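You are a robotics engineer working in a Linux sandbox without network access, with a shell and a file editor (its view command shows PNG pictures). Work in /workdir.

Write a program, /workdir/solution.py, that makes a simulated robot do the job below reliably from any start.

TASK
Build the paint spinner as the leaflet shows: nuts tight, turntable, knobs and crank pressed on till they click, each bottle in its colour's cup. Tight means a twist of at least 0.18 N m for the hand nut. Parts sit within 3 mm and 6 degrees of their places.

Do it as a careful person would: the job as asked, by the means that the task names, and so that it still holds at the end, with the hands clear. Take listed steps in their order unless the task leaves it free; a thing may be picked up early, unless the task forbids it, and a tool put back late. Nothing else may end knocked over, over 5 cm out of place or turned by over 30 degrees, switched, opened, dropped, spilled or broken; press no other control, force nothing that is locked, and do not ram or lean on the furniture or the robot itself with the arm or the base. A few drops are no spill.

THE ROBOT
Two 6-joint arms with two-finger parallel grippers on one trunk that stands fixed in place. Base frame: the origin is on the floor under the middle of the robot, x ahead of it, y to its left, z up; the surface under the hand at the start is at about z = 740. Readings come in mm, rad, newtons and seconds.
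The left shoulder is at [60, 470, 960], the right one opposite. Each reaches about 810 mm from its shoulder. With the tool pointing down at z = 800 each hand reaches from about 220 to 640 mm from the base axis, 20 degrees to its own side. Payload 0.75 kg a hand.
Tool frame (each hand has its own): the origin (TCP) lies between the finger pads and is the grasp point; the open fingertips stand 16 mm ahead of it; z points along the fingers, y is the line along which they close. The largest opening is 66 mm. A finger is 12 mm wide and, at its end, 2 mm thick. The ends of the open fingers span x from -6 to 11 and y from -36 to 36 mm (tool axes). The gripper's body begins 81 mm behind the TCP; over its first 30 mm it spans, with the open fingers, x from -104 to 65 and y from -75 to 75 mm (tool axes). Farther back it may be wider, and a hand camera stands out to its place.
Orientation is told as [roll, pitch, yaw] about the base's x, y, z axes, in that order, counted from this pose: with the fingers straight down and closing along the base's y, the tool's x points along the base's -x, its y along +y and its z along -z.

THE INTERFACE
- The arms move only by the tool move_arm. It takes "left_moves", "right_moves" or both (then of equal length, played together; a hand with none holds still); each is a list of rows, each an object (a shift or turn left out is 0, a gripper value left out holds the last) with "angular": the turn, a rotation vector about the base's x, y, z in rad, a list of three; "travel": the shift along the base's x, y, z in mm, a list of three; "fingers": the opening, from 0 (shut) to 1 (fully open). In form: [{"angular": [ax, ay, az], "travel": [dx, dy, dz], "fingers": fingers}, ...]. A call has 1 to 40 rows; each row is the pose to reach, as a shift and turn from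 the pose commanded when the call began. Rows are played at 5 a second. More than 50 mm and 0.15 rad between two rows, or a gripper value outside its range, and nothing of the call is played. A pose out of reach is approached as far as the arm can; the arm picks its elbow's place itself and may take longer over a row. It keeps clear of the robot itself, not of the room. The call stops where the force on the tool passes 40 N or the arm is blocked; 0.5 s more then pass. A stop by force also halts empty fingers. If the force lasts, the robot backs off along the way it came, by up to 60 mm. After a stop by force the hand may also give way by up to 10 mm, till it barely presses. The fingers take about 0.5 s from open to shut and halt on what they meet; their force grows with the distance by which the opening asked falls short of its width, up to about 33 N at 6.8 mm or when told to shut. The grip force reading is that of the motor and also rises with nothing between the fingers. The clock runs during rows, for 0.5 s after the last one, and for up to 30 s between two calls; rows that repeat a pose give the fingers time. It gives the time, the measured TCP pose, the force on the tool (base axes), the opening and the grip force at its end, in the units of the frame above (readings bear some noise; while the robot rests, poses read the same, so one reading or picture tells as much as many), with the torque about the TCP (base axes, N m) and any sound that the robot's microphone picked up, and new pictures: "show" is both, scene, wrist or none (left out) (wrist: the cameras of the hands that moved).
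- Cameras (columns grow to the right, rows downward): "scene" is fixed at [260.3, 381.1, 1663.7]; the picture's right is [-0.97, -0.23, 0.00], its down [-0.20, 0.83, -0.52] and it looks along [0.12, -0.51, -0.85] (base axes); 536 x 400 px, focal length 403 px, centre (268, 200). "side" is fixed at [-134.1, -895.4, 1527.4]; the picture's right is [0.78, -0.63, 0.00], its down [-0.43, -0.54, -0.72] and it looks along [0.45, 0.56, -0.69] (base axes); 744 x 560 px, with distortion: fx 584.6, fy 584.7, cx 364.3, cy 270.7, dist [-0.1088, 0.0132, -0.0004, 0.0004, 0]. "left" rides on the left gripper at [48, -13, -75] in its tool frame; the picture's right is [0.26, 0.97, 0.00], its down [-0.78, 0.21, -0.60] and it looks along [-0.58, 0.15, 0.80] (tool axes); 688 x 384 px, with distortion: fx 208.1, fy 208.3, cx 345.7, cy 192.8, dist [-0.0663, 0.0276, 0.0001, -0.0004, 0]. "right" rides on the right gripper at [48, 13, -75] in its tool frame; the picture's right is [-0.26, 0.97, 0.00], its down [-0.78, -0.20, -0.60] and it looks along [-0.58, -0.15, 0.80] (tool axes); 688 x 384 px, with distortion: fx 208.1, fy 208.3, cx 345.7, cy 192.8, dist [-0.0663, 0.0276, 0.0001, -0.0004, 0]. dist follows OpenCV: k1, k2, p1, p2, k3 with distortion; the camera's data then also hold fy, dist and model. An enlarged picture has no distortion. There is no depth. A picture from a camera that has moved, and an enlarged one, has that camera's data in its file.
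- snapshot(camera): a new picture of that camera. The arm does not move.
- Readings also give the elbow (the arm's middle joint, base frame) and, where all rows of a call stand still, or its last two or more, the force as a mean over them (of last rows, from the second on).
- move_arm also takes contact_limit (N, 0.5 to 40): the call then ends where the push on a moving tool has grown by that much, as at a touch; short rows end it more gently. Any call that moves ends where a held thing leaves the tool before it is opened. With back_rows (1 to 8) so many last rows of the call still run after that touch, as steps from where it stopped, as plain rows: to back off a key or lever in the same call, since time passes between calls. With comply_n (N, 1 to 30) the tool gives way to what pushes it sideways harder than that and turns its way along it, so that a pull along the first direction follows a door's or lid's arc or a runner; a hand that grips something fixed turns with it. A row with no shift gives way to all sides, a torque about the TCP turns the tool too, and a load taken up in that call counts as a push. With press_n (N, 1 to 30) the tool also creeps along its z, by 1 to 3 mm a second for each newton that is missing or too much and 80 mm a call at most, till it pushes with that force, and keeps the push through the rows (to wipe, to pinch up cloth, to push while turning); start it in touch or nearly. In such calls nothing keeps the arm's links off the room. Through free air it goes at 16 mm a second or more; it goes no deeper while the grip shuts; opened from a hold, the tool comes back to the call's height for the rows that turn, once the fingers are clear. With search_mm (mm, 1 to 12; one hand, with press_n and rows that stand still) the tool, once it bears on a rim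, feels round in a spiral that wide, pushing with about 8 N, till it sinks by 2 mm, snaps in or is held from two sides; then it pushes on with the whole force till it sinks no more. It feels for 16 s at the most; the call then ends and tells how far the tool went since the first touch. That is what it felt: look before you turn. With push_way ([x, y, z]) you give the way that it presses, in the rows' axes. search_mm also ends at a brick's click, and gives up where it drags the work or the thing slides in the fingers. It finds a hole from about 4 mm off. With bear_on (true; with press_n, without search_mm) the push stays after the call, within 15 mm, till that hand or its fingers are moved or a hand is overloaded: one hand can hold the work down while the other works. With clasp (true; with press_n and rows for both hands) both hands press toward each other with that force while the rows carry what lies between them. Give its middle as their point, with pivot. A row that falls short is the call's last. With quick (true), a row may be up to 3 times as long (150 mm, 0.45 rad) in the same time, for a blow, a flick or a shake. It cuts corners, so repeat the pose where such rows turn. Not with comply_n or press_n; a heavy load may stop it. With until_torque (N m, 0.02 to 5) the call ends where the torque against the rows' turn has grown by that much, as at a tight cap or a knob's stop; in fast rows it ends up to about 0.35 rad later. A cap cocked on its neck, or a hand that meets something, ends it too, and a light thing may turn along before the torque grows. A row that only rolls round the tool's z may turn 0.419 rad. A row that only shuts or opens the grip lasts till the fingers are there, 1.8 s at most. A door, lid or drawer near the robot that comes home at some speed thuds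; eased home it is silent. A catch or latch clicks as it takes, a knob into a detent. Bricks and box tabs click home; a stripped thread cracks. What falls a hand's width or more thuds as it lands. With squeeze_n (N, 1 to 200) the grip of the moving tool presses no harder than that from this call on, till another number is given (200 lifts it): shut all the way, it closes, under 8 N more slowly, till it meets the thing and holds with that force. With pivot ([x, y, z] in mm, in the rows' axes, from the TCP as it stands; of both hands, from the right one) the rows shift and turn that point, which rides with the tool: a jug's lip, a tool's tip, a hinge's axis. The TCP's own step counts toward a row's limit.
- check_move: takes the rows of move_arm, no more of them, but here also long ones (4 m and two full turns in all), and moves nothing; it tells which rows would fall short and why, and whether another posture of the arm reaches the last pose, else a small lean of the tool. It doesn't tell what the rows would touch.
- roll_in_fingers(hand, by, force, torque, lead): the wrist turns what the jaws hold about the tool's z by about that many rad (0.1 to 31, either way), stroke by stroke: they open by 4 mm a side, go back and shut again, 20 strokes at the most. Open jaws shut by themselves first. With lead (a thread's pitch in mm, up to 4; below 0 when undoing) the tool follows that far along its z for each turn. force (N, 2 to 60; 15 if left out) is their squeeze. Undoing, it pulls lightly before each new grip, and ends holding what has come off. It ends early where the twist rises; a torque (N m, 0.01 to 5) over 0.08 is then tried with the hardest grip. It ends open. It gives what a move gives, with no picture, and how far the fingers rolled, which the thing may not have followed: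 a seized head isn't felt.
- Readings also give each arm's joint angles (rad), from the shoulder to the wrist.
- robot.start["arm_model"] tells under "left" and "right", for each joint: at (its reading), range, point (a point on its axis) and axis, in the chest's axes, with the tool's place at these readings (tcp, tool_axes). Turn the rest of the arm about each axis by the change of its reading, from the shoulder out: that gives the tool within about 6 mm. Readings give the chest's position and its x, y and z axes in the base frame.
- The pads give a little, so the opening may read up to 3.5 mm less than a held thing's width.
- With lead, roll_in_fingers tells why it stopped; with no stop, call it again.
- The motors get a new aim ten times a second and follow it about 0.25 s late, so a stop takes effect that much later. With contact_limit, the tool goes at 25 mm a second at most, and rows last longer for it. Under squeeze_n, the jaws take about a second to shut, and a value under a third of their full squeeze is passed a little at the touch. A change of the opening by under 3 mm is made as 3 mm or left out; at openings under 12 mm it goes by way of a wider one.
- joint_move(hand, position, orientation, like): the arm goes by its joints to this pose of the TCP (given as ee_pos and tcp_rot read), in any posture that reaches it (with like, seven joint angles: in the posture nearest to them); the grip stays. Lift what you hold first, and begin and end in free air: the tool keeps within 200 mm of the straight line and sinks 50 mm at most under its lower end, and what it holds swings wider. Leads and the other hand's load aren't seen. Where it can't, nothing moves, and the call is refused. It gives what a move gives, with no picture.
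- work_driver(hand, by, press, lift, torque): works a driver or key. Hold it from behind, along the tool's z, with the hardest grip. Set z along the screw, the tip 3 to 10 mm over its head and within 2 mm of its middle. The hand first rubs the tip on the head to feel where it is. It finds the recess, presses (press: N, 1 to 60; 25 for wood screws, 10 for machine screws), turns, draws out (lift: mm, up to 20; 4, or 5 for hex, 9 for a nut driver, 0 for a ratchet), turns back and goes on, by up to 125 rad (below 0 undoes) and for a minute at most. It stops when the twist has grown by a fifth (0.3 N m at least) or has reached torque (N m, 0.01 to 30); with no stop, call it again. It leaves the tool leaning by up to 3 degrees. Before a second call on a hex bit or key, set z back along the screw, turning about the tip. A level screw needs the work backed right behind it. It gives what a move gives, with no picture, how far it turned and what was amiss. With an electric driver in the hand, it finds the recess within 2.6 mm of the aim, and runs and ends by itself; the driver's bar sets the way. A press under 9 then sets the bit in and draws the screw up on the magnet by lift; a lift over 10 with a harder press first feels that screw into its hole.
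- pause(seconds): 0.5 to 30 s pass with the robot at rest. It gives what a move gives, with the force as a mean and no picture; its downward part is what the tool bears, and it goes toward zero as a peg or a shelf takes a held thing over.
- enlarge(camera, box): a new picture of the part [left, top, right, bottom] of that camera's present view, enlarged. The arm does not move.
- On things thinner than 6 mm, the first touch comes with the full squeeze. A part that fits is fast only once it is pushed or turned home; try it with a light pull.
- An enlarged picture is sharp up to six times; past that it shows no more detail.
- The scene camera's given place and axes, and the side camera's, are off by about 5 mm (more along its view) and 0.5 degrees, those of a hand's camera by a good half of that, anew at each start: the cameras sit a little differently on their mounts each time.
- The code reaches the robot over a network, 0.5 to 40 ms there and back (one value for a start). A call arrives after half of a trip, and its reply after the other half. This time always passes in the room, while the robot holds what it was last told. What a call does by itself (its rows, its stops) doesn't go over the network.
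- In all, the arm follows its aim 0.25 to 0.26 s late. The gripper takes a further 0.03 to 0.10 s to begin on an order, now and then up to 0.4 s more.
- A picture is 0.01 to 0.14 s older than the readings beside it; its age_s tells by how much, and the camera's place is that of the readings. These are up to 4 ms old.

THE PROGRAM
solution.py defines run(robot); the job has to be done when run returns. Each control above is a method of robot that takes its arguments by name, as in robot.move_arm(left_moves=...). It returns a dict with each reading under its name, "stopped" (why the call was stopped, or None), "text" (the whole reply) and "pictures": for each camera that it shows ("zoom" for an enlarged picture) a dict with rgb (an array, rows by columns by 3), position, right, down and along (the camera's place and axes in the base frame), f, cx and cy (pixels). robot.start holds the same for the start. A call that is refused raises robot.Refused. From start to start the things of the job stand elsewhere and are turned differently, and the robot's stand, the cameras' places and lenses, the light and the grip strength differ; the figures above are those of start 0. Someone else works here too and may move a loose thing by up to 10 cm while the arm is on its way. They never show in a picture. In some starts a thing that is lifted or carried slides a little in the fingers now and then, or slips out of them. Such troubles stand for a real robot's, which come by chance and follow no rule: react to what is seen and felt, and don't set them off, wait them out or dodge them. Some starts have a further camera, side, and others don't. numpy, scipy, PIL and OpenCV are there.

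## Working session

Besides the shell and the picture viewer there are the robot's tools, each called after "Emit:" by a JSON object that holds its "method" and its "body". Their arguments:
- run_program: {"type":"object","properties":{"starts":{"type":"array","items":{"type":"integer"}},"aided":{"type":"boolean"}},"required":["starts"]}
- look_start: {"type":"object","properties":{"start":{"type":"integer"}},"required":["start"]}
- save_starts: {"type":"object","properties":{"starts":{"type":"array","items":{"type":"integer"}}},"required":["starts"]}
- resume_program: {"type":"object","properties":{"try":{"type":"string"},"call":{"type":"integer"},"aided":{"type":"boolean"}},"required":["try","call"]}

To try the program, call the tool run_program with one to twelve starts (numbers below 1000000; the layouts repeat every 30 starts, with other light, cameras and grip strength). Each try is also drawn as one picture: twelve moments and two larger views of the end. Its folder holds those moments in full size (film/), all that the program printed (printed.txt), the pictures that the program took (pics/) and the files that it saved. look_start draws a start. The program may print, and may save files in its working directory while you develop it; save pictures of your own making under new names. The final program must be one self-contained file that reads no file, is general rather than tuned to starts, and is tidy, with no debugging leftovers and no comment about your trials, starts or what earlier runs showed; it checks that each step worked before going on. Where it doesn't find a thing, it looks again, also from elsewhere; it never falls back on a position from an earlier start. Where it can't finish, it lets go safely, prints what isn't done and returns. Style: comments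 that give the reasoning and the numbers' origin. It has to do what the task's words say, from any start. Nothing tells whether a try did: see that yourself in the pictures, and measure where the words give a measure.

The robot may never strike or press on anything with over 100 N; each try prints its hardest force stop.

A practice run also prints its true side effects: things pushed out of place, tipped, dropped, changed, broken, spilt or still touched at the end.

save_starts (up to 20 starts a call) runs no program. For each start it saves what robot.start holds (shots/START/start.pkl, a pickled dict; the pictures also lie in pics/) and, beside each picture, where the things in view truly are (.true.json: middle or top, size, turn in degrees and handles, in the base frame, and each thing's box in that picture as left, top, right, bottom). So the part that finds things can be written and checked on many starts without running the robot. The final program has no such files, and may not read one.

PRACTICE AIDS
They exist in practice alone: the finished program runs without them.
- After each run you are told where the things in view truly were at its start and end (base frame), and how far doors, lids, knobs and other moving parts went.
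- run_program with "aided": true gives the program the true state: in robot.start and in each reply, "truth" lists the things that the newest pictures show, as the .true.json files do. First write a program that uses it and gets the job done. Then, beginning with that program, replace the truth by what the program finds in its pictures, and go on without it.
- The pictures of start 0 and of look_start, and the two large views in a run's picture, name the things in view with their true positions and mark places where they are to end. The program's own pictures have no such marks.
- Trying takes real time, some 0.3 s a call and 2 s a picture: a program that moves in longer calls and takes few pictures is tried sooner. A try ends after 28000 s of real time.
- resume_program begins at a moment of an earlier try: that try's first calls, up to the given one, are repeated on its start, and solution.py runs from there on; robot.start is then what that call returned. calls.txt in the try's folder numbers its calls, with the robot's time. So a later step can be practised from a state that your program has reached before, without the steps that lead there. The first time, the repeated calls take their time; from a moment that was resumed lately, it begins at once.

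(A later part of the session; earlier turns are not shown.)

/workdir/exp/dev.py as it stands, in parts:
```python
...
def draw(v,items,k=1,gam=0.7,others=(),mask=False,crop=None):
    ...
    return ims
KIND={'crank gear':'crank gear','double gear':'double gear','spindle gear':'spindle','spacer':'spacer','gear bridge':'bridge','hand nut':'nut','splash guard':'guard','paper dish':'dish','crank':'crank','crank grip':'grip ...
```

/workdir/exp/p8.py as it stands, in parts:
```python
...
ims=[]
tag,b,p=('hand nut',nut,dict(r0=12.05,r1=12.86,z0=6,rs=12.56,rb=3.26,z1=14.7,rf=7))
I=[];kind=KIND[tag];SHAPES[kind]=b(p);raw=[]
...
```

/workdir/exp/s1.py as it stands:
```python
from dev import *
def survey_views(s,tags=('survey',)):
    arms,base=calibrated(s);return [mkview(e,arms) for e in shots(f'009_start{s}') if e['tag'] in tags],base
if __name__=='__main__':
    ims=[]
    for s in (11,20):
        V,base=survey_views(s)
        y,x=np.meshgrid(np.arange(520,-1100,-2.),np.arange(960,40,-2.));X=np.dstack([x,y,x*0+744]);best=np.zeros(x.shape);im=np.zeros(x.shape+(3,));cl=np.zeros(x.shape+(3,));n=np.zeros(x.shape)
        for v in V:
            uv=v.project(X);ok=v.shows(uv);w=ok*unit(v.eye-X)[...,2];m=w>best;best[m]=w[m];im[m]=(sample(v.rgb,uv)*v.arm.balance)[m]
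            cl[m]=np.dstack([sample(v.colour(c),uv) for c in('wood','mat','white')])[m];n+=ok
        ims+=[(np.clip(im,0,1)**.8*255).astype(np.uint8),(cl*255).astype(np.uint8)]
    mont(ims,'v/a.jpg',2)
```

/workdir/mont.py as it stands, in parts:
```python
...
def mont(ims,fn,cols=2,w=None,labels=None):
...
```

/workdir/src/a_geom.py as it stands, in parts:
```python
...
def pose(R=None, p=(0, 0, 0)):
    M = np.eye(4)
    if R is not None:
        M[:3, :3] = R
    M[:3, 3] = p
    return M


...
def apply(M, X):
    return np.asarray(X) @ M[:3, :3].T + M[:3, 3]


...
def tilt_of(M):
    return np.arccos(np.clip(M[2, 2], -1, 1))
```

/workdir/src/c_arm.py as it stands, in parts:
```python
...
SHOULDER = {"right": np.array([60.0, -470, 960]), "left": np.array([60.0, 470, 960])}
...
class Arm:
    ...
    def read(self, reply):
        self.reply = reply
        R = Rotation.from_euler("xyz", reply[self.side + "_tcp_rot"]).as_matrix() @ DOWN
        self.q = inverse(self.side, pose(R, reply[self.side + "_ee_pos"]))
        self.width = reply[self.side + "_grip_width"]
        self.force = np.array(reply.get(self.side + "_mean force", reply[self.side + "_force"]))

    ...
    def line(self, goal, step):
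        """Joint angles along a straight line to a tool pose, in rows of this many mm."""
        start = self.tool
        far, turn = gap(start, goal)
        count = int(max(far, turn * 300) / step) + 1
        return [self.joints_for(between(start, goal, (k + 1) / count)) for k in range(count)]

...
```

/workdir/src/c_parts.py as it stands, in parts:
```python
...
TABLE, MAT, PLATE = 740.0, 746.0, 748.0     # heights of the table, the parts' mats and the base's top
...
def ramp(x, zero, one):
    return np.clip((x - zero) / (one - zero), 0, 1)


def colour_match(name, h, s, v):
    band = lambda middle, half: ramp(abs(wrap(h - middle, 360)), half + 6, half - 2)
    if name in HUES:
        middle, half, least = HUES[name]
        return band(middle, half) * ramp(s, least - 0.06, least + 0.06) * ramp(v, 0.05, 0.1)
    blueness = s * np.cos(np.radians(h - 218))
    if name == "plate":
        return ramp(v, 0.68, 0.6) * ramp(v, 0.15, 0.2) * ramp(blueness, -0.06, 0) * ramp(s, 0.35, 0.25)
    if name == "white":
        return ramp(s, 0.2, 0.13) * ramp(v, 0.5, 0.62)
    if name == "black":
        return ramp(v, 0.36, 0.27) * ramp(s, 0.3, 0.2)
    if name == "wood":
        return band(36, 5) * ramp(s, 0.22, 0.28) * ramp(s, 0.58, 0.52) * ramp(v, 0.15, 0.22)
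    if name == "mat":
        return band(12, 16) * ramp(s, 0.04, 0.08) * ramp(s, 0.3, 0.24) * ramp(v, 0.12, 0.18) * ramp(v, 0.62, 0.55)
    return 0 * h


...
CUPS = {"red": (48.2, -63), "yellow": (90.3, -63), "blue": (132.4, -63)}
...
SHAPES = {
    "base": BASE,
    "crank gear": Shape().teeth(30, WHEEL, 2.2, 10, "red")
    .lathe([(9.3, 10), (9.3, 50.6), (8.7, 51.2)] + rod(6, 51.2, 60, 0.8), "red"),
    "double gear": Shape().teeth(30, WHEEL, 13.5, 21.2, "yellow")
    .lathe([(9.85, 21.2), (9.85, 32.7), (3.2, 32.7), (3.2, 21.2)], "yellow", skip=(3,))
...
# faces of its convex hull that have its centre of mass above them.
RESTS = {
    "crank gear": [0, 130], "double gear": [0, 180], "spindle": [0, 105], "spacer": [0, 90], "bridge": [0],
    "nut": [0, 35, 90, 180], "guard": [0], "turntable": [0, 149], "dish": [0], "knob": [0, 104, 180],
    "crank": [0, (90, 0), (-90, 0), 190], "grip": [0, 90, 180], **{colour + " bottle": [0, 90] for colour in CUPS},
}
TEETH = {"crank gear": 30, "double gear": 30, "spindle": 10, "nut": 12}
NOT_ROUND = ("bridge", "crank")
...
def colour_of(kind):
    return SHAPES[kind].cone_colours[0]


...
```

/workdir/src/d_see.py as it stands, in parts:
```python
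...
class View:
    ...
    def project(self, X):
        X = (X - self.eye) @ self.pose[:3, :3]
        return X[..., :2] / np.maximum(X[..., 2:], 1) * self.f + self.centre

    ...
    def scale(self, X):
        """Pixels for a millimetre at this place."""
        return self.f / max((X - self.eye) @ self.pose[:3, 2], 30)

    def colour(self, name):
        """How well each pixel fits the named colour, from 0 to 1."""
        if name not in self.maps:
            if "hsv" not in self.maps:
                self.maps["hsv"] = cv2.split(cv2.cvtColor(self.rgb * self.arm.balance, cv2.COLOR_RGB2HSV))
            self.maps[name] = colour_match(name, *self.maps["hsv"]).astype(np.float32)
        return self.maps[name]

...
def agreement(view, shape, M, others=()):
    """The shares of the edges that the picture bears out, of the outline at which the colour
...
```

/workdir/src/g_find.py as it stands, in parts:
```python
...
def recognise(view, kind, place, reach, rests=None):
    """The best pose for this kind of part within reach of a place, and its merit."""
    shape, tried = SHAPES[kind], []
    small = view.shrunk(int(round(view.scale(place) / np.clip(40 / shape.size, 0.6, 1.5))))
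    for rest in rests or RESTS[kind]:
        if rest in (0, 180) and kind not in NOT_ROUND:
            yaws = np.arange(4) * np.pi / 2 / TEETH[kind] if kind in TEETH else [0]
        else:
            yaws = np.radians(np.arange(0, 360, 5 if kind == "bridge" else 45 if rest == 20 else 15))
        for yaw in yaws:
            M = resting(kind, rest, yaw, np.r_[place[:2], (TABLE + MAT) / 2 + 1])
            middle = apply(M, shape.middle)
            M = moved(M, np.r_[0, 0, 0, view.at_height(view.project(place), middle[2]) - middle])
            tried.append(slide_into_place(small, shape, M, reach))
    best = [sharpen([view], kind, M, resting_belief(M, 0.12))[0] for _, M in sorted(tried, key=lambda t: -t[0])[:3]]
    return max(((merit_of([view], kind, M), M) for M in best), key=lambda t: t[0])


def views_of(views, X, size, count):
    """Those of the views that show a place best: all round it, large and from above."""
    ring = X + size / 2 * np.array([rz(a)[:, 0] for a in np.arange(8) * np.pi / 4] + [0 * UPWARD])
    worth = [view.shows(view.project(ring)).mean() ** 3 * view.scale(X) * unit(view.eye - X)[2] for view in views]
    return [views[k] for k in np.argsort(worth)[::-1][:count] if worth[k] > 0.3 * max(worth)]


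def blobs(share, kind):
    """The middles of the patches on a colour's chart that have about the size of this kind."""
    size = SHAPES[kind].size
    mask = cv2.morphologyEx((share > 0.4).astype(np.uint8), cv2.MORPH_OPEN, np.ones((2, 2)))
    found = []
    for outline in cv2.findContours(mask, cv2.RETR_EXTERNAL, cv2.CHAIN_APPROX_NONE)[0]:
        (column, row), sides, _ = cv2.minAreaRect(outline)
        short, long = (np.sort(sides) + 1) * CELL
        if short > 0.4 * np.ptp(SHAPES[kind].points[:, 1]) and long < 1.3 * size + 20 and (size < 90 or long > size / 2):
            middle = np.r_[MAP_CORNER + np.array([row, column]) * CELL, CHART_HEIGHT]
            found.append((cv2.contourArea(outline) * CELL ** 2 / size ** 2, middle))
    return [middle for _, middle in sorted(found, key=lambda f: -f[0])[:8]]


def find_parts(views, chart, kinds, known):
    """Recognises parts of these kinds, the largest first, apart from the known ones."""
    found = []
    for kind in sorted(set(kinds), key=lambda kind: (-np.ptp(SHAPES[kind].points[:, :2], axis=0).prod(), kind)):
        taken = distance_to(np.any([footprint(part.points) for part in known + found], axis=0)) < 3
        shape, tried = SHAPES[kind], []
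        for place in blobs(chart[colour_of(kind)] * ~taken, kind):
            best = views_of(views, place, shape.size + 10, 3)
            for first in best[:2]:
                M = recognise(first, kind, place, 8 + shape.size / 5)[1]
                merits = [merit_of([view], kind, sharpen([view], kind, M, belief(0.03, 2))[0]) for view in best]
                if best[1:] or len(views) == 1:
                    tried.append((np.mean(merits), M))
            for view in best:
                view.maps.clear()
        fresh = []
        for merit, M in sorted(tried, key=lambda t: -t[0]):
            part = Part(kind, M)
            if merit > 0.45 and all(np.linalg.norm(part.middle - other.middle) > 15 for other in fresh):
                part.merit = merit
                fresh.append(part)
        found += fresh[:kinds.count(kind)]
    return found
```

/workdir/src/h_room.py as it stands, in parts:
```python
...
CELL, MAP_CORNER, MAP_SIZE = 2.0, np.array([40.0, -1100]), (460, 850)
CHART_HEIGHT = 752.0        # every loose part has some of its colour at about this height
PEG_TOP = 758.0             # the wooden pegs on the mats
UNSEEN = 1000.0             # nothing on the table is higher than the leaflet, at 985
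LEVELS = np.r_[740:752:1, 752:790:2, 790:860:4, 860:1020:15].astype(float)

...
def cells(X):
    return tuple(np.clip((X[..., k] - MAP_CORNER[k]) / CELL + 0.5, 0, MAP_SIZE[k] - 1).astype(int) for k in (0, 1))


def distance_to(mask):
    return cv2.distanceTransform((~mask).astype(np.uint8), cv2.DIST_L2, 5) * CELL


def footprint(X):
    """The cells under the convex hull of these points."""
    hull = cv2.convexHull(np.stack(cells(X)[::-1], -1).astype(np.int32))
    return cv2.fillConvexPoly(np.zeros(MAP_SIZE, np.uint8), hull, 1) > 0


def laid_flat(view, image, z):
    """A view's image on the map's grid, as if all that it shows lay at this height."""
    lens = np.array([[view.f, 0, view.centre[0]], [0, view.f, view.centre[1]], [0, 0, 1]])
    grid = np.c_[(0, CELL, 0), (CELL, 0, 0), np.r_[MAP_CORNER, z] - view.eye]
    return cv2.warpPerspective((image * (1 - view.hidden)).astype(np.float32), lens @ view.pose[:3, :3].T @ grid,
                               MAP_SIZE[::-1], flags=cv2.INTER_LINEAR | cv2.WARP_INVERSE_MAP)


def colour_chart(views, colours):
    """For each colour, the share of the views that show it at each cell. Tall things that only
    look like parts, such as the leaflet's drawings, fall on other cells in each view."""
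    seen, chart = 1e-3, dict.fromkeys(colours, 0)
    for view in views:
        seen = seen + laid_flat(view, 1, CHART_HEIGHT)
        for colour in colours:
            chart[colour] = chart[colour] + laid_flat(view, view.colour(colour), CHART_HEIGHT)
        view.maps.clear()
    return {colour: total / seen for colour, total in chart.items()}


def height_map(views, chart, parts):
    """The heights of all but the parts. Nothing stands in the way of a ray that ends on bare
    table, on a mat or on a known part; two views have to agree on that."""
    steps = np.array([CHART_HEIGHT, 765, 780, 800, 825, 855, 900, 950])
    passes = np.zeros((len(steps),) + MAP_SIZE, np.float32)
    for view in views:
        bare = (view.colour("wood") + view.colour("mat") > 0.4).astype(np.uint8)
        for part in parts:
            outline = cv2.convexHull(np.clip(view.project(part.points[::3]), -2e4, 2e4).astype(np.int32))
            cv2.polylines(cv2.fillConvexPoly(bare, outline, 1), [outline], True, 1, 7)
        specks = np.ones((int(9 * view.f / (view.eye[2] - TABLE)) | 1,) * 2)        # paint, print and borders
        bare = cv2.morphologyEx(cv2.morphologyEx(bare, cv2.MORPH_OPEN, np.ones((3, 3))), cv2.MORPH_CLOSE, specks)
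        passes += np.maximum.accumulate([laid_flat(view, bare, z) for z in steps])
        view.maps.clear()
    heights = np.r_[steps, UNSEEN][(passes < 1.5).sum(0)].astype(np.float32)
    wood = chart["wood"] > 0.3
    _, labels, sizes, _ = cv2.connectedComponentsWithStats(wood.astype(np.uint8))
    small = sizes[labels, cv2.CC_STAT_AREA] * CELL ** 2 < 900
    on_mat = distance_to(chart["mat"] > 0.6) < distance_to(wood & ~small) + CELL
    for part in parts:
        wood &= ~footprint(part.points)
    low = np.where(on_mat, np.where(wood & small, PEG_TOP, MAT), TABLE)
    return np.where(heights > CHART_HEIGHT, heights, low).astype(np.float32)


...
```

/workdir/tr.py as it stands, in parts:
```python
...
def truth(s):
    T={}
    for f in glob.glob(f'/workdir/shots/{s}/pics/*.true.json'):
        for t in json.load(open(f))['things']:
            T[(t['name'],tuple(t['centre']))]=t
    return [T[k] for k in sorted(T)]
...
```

View /workdir/v/a.jpg

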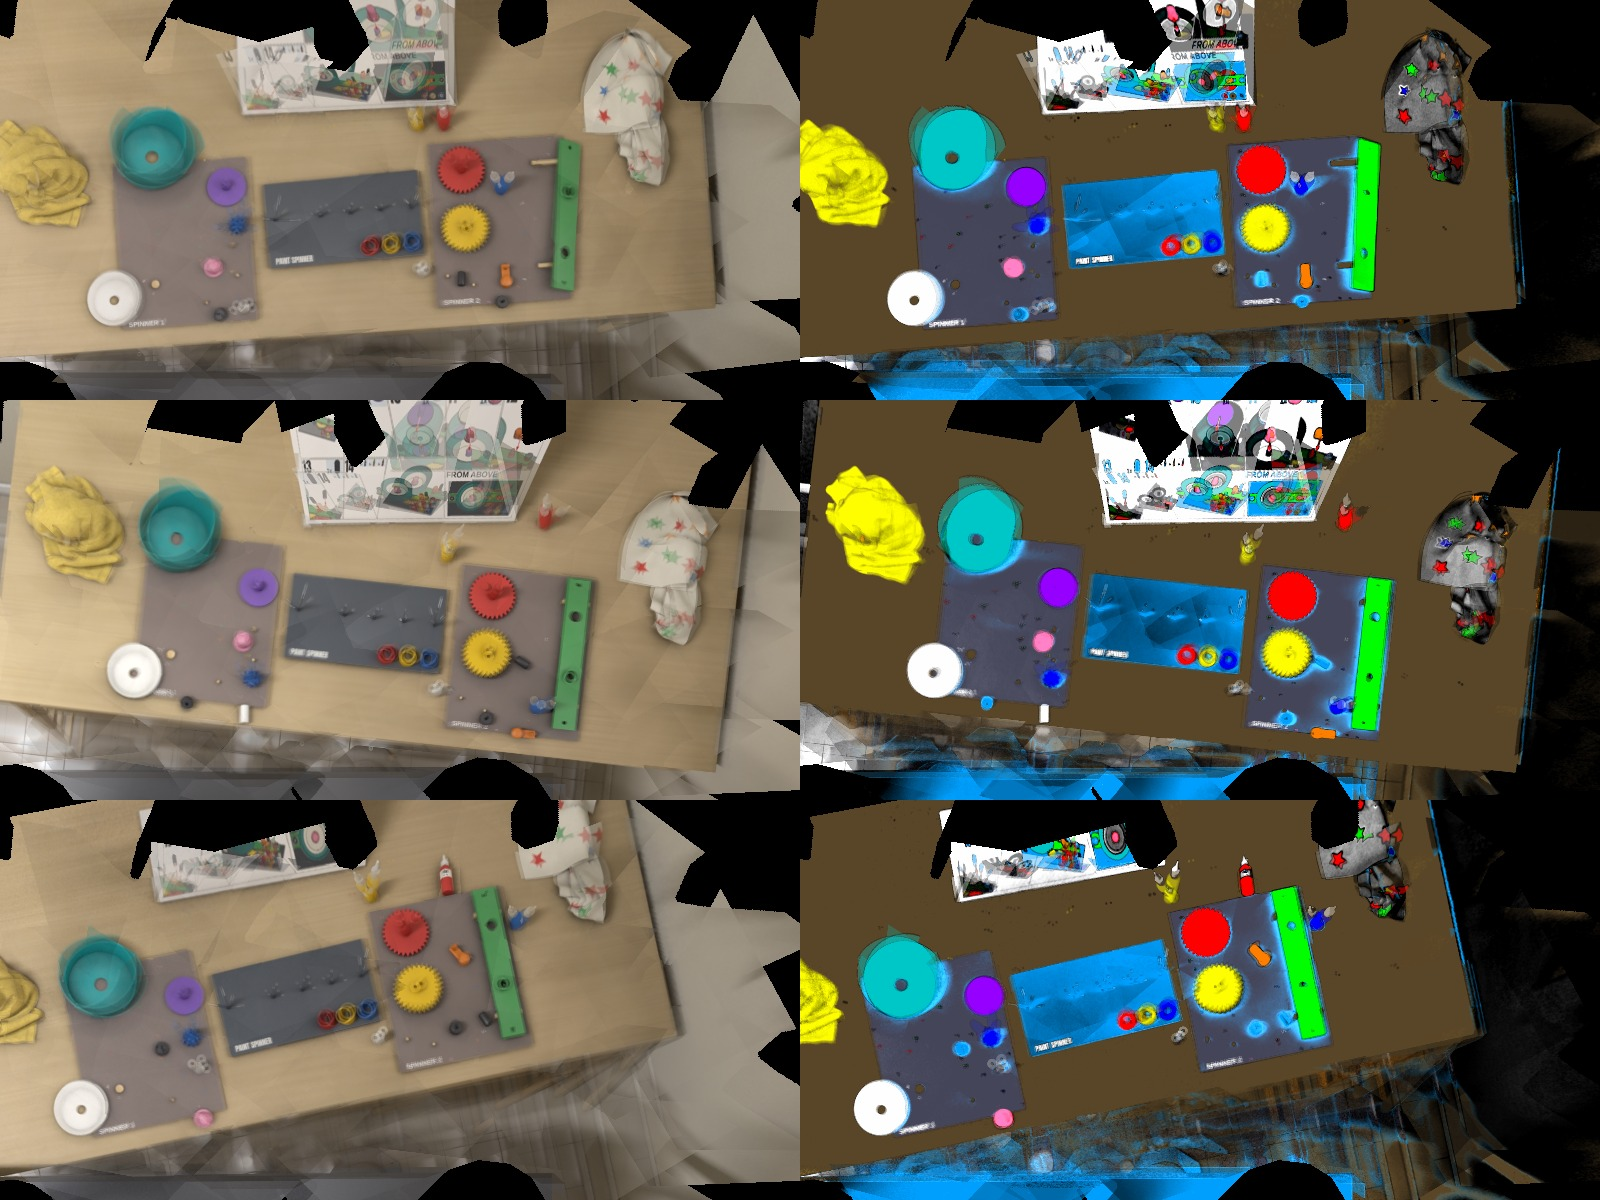

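```bash
cd /workdir && cat > exp/s4.py <<'E'
from s1 import *
D={k:[] for k in('black','white','dish','around_black','around_white')}
for s in STARTS:
    V,base=survey_views(s)
    for t in truth(s):
        if t['name'] not in('hand nut','crank grip','spacer'): continue
        kind=KIND[t['name']];c=np.array(t['centre'],float)
        for v in views_of(V,c,40,3):
            m,M=recognise(v,kind,c,14,[90] if t['tilt']>60 else [0] if t['tilt']<10 else [35,0])
            if m<0.55: continue
            mask=np.zeros(v.hidden.shape,np.uint8);cv2.fillConvexPoly(mask,cv2.convexHull(v.project(apply(M,SHAPES[kind].points)).astype(np.int32)),1)
            inner=cv2.erode(mask,np.ones((5,5)))>0;ring=(cv2.dilate(mask,np.ones((25,25)))>0)&~(cv2.dilate(mask,np.ones((5,5)))>0)
            rgb=v.rgb*v.arm.balance;col=colour_of(kind);D[col].append(rgb[inner]);D['around_'+col].append(rgb[ring]);v.maps.clear()
ims=[]
for k in('black','around_black','white','around_white'):
    X=np.concatenate(D[k]);v=X.max(1);red=(X[:,0]-X[:,2])/v;print(k,len(D[k]),'v',np.percentile(v,[1,10,50,90,99]),'red',np.percentile(red,[1,10,50,90,99]))
    H=np.histogram2d(v,red,(100,100),((0,1.2),(-.3,.7)))[0];im=cv2.applyColorMap((np.log1p(H)/np.log1p(H.max())*255).astype(np.uint8),cv2.COLORMAP_TURBO)[...,::-1];im=cv2.resize(im,(400,400),interpolation=0).copy()
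    for a in range(1,10): cv2.line(im,(a*40,0),(a*40,399),(90,90,90),1);cv2.putText(im,'%.1f'%(a/10-.3),(a*40-12,12),0,.4,(255,255,255))
    for a in range(1,12): y=int(a/12*400);cv2.line(im,(0,y),(399,y),(90,90,90),1);cv2.putText(im,'%.1f'%(a/10),(0,y),0,.4,(255,255,255))
    ims.append(im)
mont(ims,'v/a.jpg',4)
E
rm -f v/a.jpg; python3 exp/s4.py
```

```text
black 104 v [0.03 0.13 0.2  0.28 0.43] red [-0.05 -0.01  0.04  0.15  0.38]
around_black 104 v [0.19 0.28 0.38 0.54 0.74] red [0.11 0.17 0.19 0.39 0.44]
white 72 v [0.19 0.44 0.72 0.9  0.99] red [-0.01  0.06  0.09  0.21  0.26]
around_white 72 v [0.21 0.32 0.45 0.63 0.71] red [-0.07  0.18  0.35  0.41  0.46]
```

View /workdir/v/a.jpg

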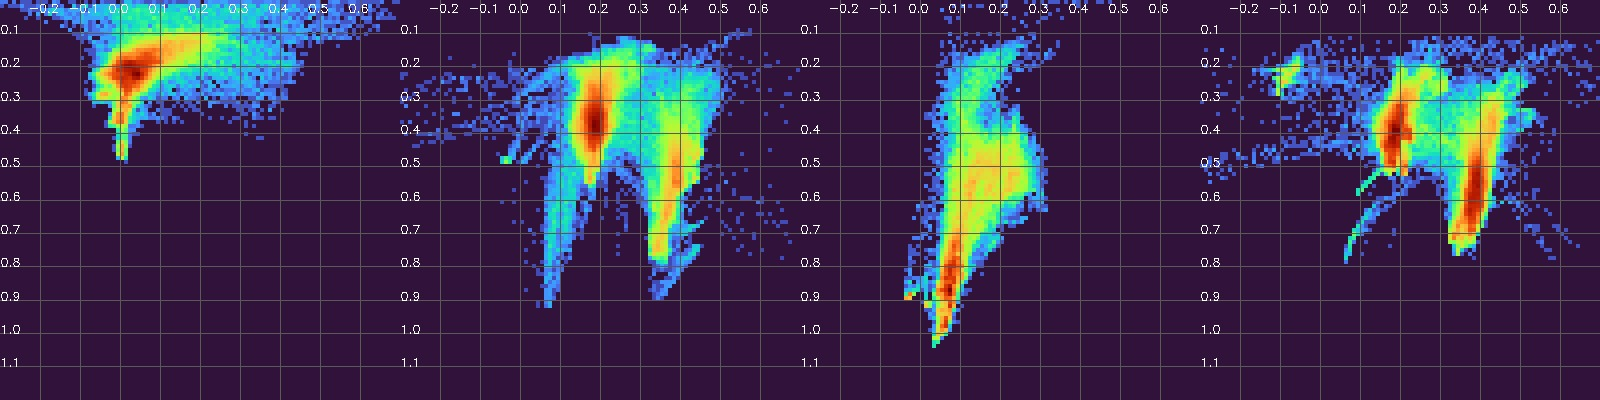

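```bash
cd /workdir && python3 - <<'E'
p='/workdir/src/c_parts.py';s=open(p).read()
s=s.replace('''        return ramp(s, 0.2, 0.13) * ramp(v, 0.5, 0.62)
''','''        return ramp(s, 0.32, 0.26) * ramp(v + 0.12 * band(45, 22), 0.5, 0.58)
''')
s=s.replace('''        return ramp(v, 0.36, 0.27) * ramp(s, 0.3, 0.2)
''','''        return np.maximum(ramp(v, 0.48, 0.38) * ramp(s, 0.15, 0.1), ramp(v, 0.19, 0.14) * ramp(s, 0.4, 0.3))
''')
s=s.replace('''band(12, 16) * ramp(s, 0.04, 0.08) * ramp(s, 0.3, 0.24) * ramp(v, 0.12, 0.18) * ramp(v, 0.62, 0.55)''','''band(12, 16) * ramp(s, 0.09, 0.13) * ramp(s, 0.32, 0.26) * ramp(v, 0.12, 0.18) * ramp(v, 0.62, 0.55)''')
s=s.replace('''"spacer": [0, 90], "bridge": [0],
    "nut"''','''"spacer": [0, 90],
    "bridge": [0, (18, 0), (-18, 0)], "nut"''')
open(p,'w').write(s)
p='/workdir/src/h_room.py';s=open(p).read()
s=s.replace('''    return cv2.distanceTransform((~mask).astype(np.uint8), cv2.DIST_L2, 5) * CELL''','''    return np.minimum(cv2.distanceTransform((~mask).astype(np.uint8), cv2.DIST_L2, 5), 1e4) * CELL


def patch_areas(mask):
    """For each cell, the area of the patch that it belongs to."""
    _, labels, stats, _ = cv2.connectedComponentsWithStats(mask.astype(np.uint8))
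    return stats[labels, cv2.CC_STAT_AREA] * CELL ** 2 * mask''')
a=s.index('def laid_flat');b=s.index('def colour_chart')
s=s[:a]+'''def map_to_picture(view, z):
    lens = np.array([[view.f, 0, view.centre[0]], [0, view.f, view.centre[1]], [0, 0, 1]])
    return lens @ view.pose[:3, :3].T @ np.c_[(0, CELL, 0), (CELL, 0, 0), np.r_[MAP_CORNER, z] - view.eye]


def laid_flat(view, image, z):
    """A view's image on the map's grid, as if all that it shows lay at this height."""
    return cv2.warpPerspective((image * (1 - view.hidden)).astype(np.float32), map_to_picture(view, z),
                               MAP_SIZE[::-1], flags=cv2.INTER_LINEAR | cv2.WARP_INVERSE_MAP)


'''+s[b:]
s=s.replace('''    for view in views:
        bare = (view.colour("wood") + view.colour("mat") > 0.4).astype(np.uint8)
''','''    mats = patch_areas(chart["mat"] > 0.5) > 5000               # the leaflet has small patches of their grey
    near_mats = (distance_to(mats) < 25).astype(np.float32)
    for view in views:
        mat = view.colour("mat") * cv2.warpPerspective(near_mats, map_to_picture(view, MAT), tuple(view.size))
        bare = (view.colour("wood") + mat > 0.4).astype(np.uint8)
''')
a=s.index('    wood = chart["wood"] > 0.3');b=s.index('@cache')
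s=s[:a]+'''    wood = patch_areas(chart["wood"] > 0.3)
    pegs = (wood > 0) & (wood < 1200) & ~np.any([footprint(part.points) for part in parts], axis=0)
    low = np.where(distance_to(mats) < distance_to(wood >= 1200) + CELL, np.where(pegs, PEG_TOP, MAT), TABLE)
    heights = np.where(heights > CHART_HEIGHT, heights, low).astype(np.float32)
    near = int((PLATFORM_X - MAP_CORNER[0]) / CELL)
    heights[:near] = np.minimum(heights[:near], PLATFORM)
    for shoulder in SHOULDER.values():
        cv2.circle(heights, [int(k) for k in cells(shoulder)[::-1]], int(ARM_FOOT / CELL), UNSEEN, -1)
    return heights


'''+s[b:]
s=s.replace('''LEVELS =''','''PLATFORM, PLATFORM_X, ARM_FOOT = 840.0, 260.0, 100.0    # nearer than that x there is only the robot's own stand
LEVELS =''',1)
open(p,'w').write(s)
p='/workdir/src/g_find.py';s=open(p).read()
s=s.replace('''    found = []
    for kind in sorted(set''','''    found = []
    on_table = cv2.blur((chart["wood"] + chart["mat"]).astype(np.float32), (101, 101)) > 0.2
    for kind in sorted(set''')
s=s.replace("blobs(chart[colour_of(kind)] * ~taken, kind)","blobs(chart[colour_of(kind)] * (on_table & ~taken), kind)")
s=s.replace("5 if kind == \"bridge\" else 45 if rest == 20 else 15","5 if kind == \"bridge\" else 45 if rest == 35 else 15")
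open(p,'w').write(s)
E
rm -f v/a.jpg; (python3 exp/s2.py 0 3 13 18 21 23 > /tmp/o1.txt 2>&1 &) ; sleep 1; python3 exp/s2.py 11 20 7 9 27 28; sleep 8; cat /tmp/o1.txt
```

```text
11 t 1.9 26.3 3.2 0.1 MISS [] ['guard m0.91 d14 tilt4/5', 'spindle m0.58 d3 tilt100/93', 'red bottle m0.88 d11 tilt1/0', 'yellow bottle m0.90 d11 tilt0/0']
20 t 1.7 26.0 3.0 0.1 MISS ['red bottle'] ['knob m0.92 d0 tilt12/None', 'spacer m0.48 d205 tilt88/0']
7 t 1.8 27.6 3.0 0.1 MISS ['double gear', 'bridge', 'red bottle', 'yellow bottle'] []
9 t 1.8 30.2 3.0 0.1 MISS ['dish'] ['crank m0.83 d3 tilt174/0', 'nut m0.67 d1 tilt174/35']
27 t 1.8 30.0 2.6 0.1 MISS ['red bottle'] ['spacer m0.73 d4 tilt93/72']
28 t 1.4 23.4 2.3 0.1 MISS [] ['turntable m0.89 d0 tilt171/None', 'crank m0.82 d2 tilt176/0']
0 t 1.8 34.6 3.1 0.1 MISS ['dish'] ['knob m0.93 d0 tilt13/None', 'crank m0.86 d3 tilt175/0']
3 t 1.7 22.4 3.2 0.1 MISS ['crank gear', 'dish', 'red bottle'] ['spindle m0.61 d5 tilt0/0', 'nut m0.87 d3 tilt175/0']
13 t 1.8 30.6 3.1 0.1 MISS [] ['bridge m0.95 d10 tilt1/0', 'crank gear m0.71 d12 tilt1/0', 'crank m0.77 d12 tilt166/0', 'nut m0.81 d11 tilt1/0', 'blue bottle m0.91 d12 tilt0/0', 'yellow bottle m0.62 d14 tilt2/0', 'grip m0.86 d11 tilt86/90']
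18 t 1.8 28.8 3.0 0.1 MISS ['crank gear'] ['red bottle m0.84 d11 tilt1/0', 'yellow bottle m0.64 d12 tilt2/0']
21 t 1.6 29.9 2.5 0.1 MISS [] []
23 t 1.4 20.3 2.2 0.1 MISS [] ['knob m0.89 d0 tilt177/None', 'nut m0.90 d4 tilt176/0', 'nut m0.70 d5 tilt174/0']
```

```bash
cd /workdir && python3 - <<'E'
p='/workdir/src/c_parts.py';s=open(p).read()
a=s.index('RESTS = {');b=s.index('TEETH = ')
s=s[:a]+'''RESTS = {
    "crank gear": [0], "double gear": [0], "spindle": [0, 105], "spacer": [0, 90], "bridge": [0, (18, 0), (-18, 0)],
    "nut": [0, 35], "guard": [0], "turntable": [0], "dish": [0], "knob": [0, 104], "crank": [0, (90, 0), (-90, 0)],
    "grip": [0, 90], **{colour + " bottle": [0, 90] for colour in CUPS},
}
'''+s[b:]
open(p,'w').write(s)
E
cat > exp/s5.py <<'E'
from s1 import *
ims=[]
for s,kind,name in((0,'dish','paper dish'),(3,'crank gear','crank gear'),(7,'double gear','double gear'),(7,'bridge','gear bridge'),(20,'red bottle','squeeze bottle'),(27,'red bottle','squeeze bottle'),(3,'red bottle','squeeze bottle'),(18,'crank gear','crank gear')):
    V,base=survey_views(s);ch=colour_chart(V,[colour_of(kind),'wood','mat']);C=[np.array(t['centre']) for t in truth(s) if t['name']==name]
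    on=cv2.blur((ch["wood"] + ch["mat"]).astype(np.float32), (101, 101))
    B=[b for b in blobs(ch[colour_of(kind)]*(on>.2),kind) if min(np.linalg.norm((c-b)[:2]) for c in C)<30];print(s,kind,B,[on[cells(c)] for c in C])
    for b in B[:1]:
        for v in views_of(V,b,SHAPES[kind].size+10,3):
            m,M=recognise(v,kind,b,8+SHAPES[kind].size/5);print('   ',round(m,2),np.round(agreement(v,SHAPES[kind],M),2),M[:3,3],np.degrees(tilt_of(M)).round())
            h=SHAPES[kind].size*.7;ims.append(cv2.resize(draw(v,[(SHAPES[kind],M)],150/h/v.scale(b),crop=(h,8)),(300,300)))
mont(ims,'v/a.jpg',6)
E
rm -f v/a.jpg; python3 exp/s5.py
```

```text
0 dish [] [np.float32(0.70351434)]
3 crank gear [array([ 668., -398.,  752.])] [np.float32(0.7134027)]
    0.71 [0.79 0.49 1.  ] [ 666.19 -399.77  744.01] 1.0
7 double gear [array([ 465., -430.,  752.])] [np.float32(0.66320574)]
    0.99 [0.97 0.95 1.  ] [ 459.15 -432.42  746.5 ] 1.0
7 bridge [array([ 491.81, -630.92,  752.  ])] [np.float32(0.7609622)]
    0.99 [0.97 0.99 0.87] [ 486.16 -631.89  753.48] 19.0
20 red bottle [array([ 748.68, -392.42,  752.  ])] [np.float32(0.67933637), np.float32(0.6955083), np.float32(0.8260626)]
    0.84 [0.68 0.78 1.  ] [ 731.48 -397.17  753.08] 90.0
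27 red bottle [array([ 729.53, -352.58,  752.  ])] [np.float32(0.5903283), np.float32(0.6674456), np.float32(0.64980394)]
    0.87 [0.88 0.66 1.  ] [ 713.19 -354.12  742.02] 1.0
3 red bottle [array([ 772.06, -369.14,  752.  ])] [np.float32(0.52513605), np.float32(0.5723481), np.float32(0.74139076)]
    0.92 [0.83 0.93 1.  ] [ 759.15 -369.22  740.75] 1.0
18 crank gear [array([ 648., -390.,  752.])] [np.float32(0.7542061)]
    0.69 [0.72 0.51 1.  ] [ 646.86 -392.01  744.48] 1.0
```

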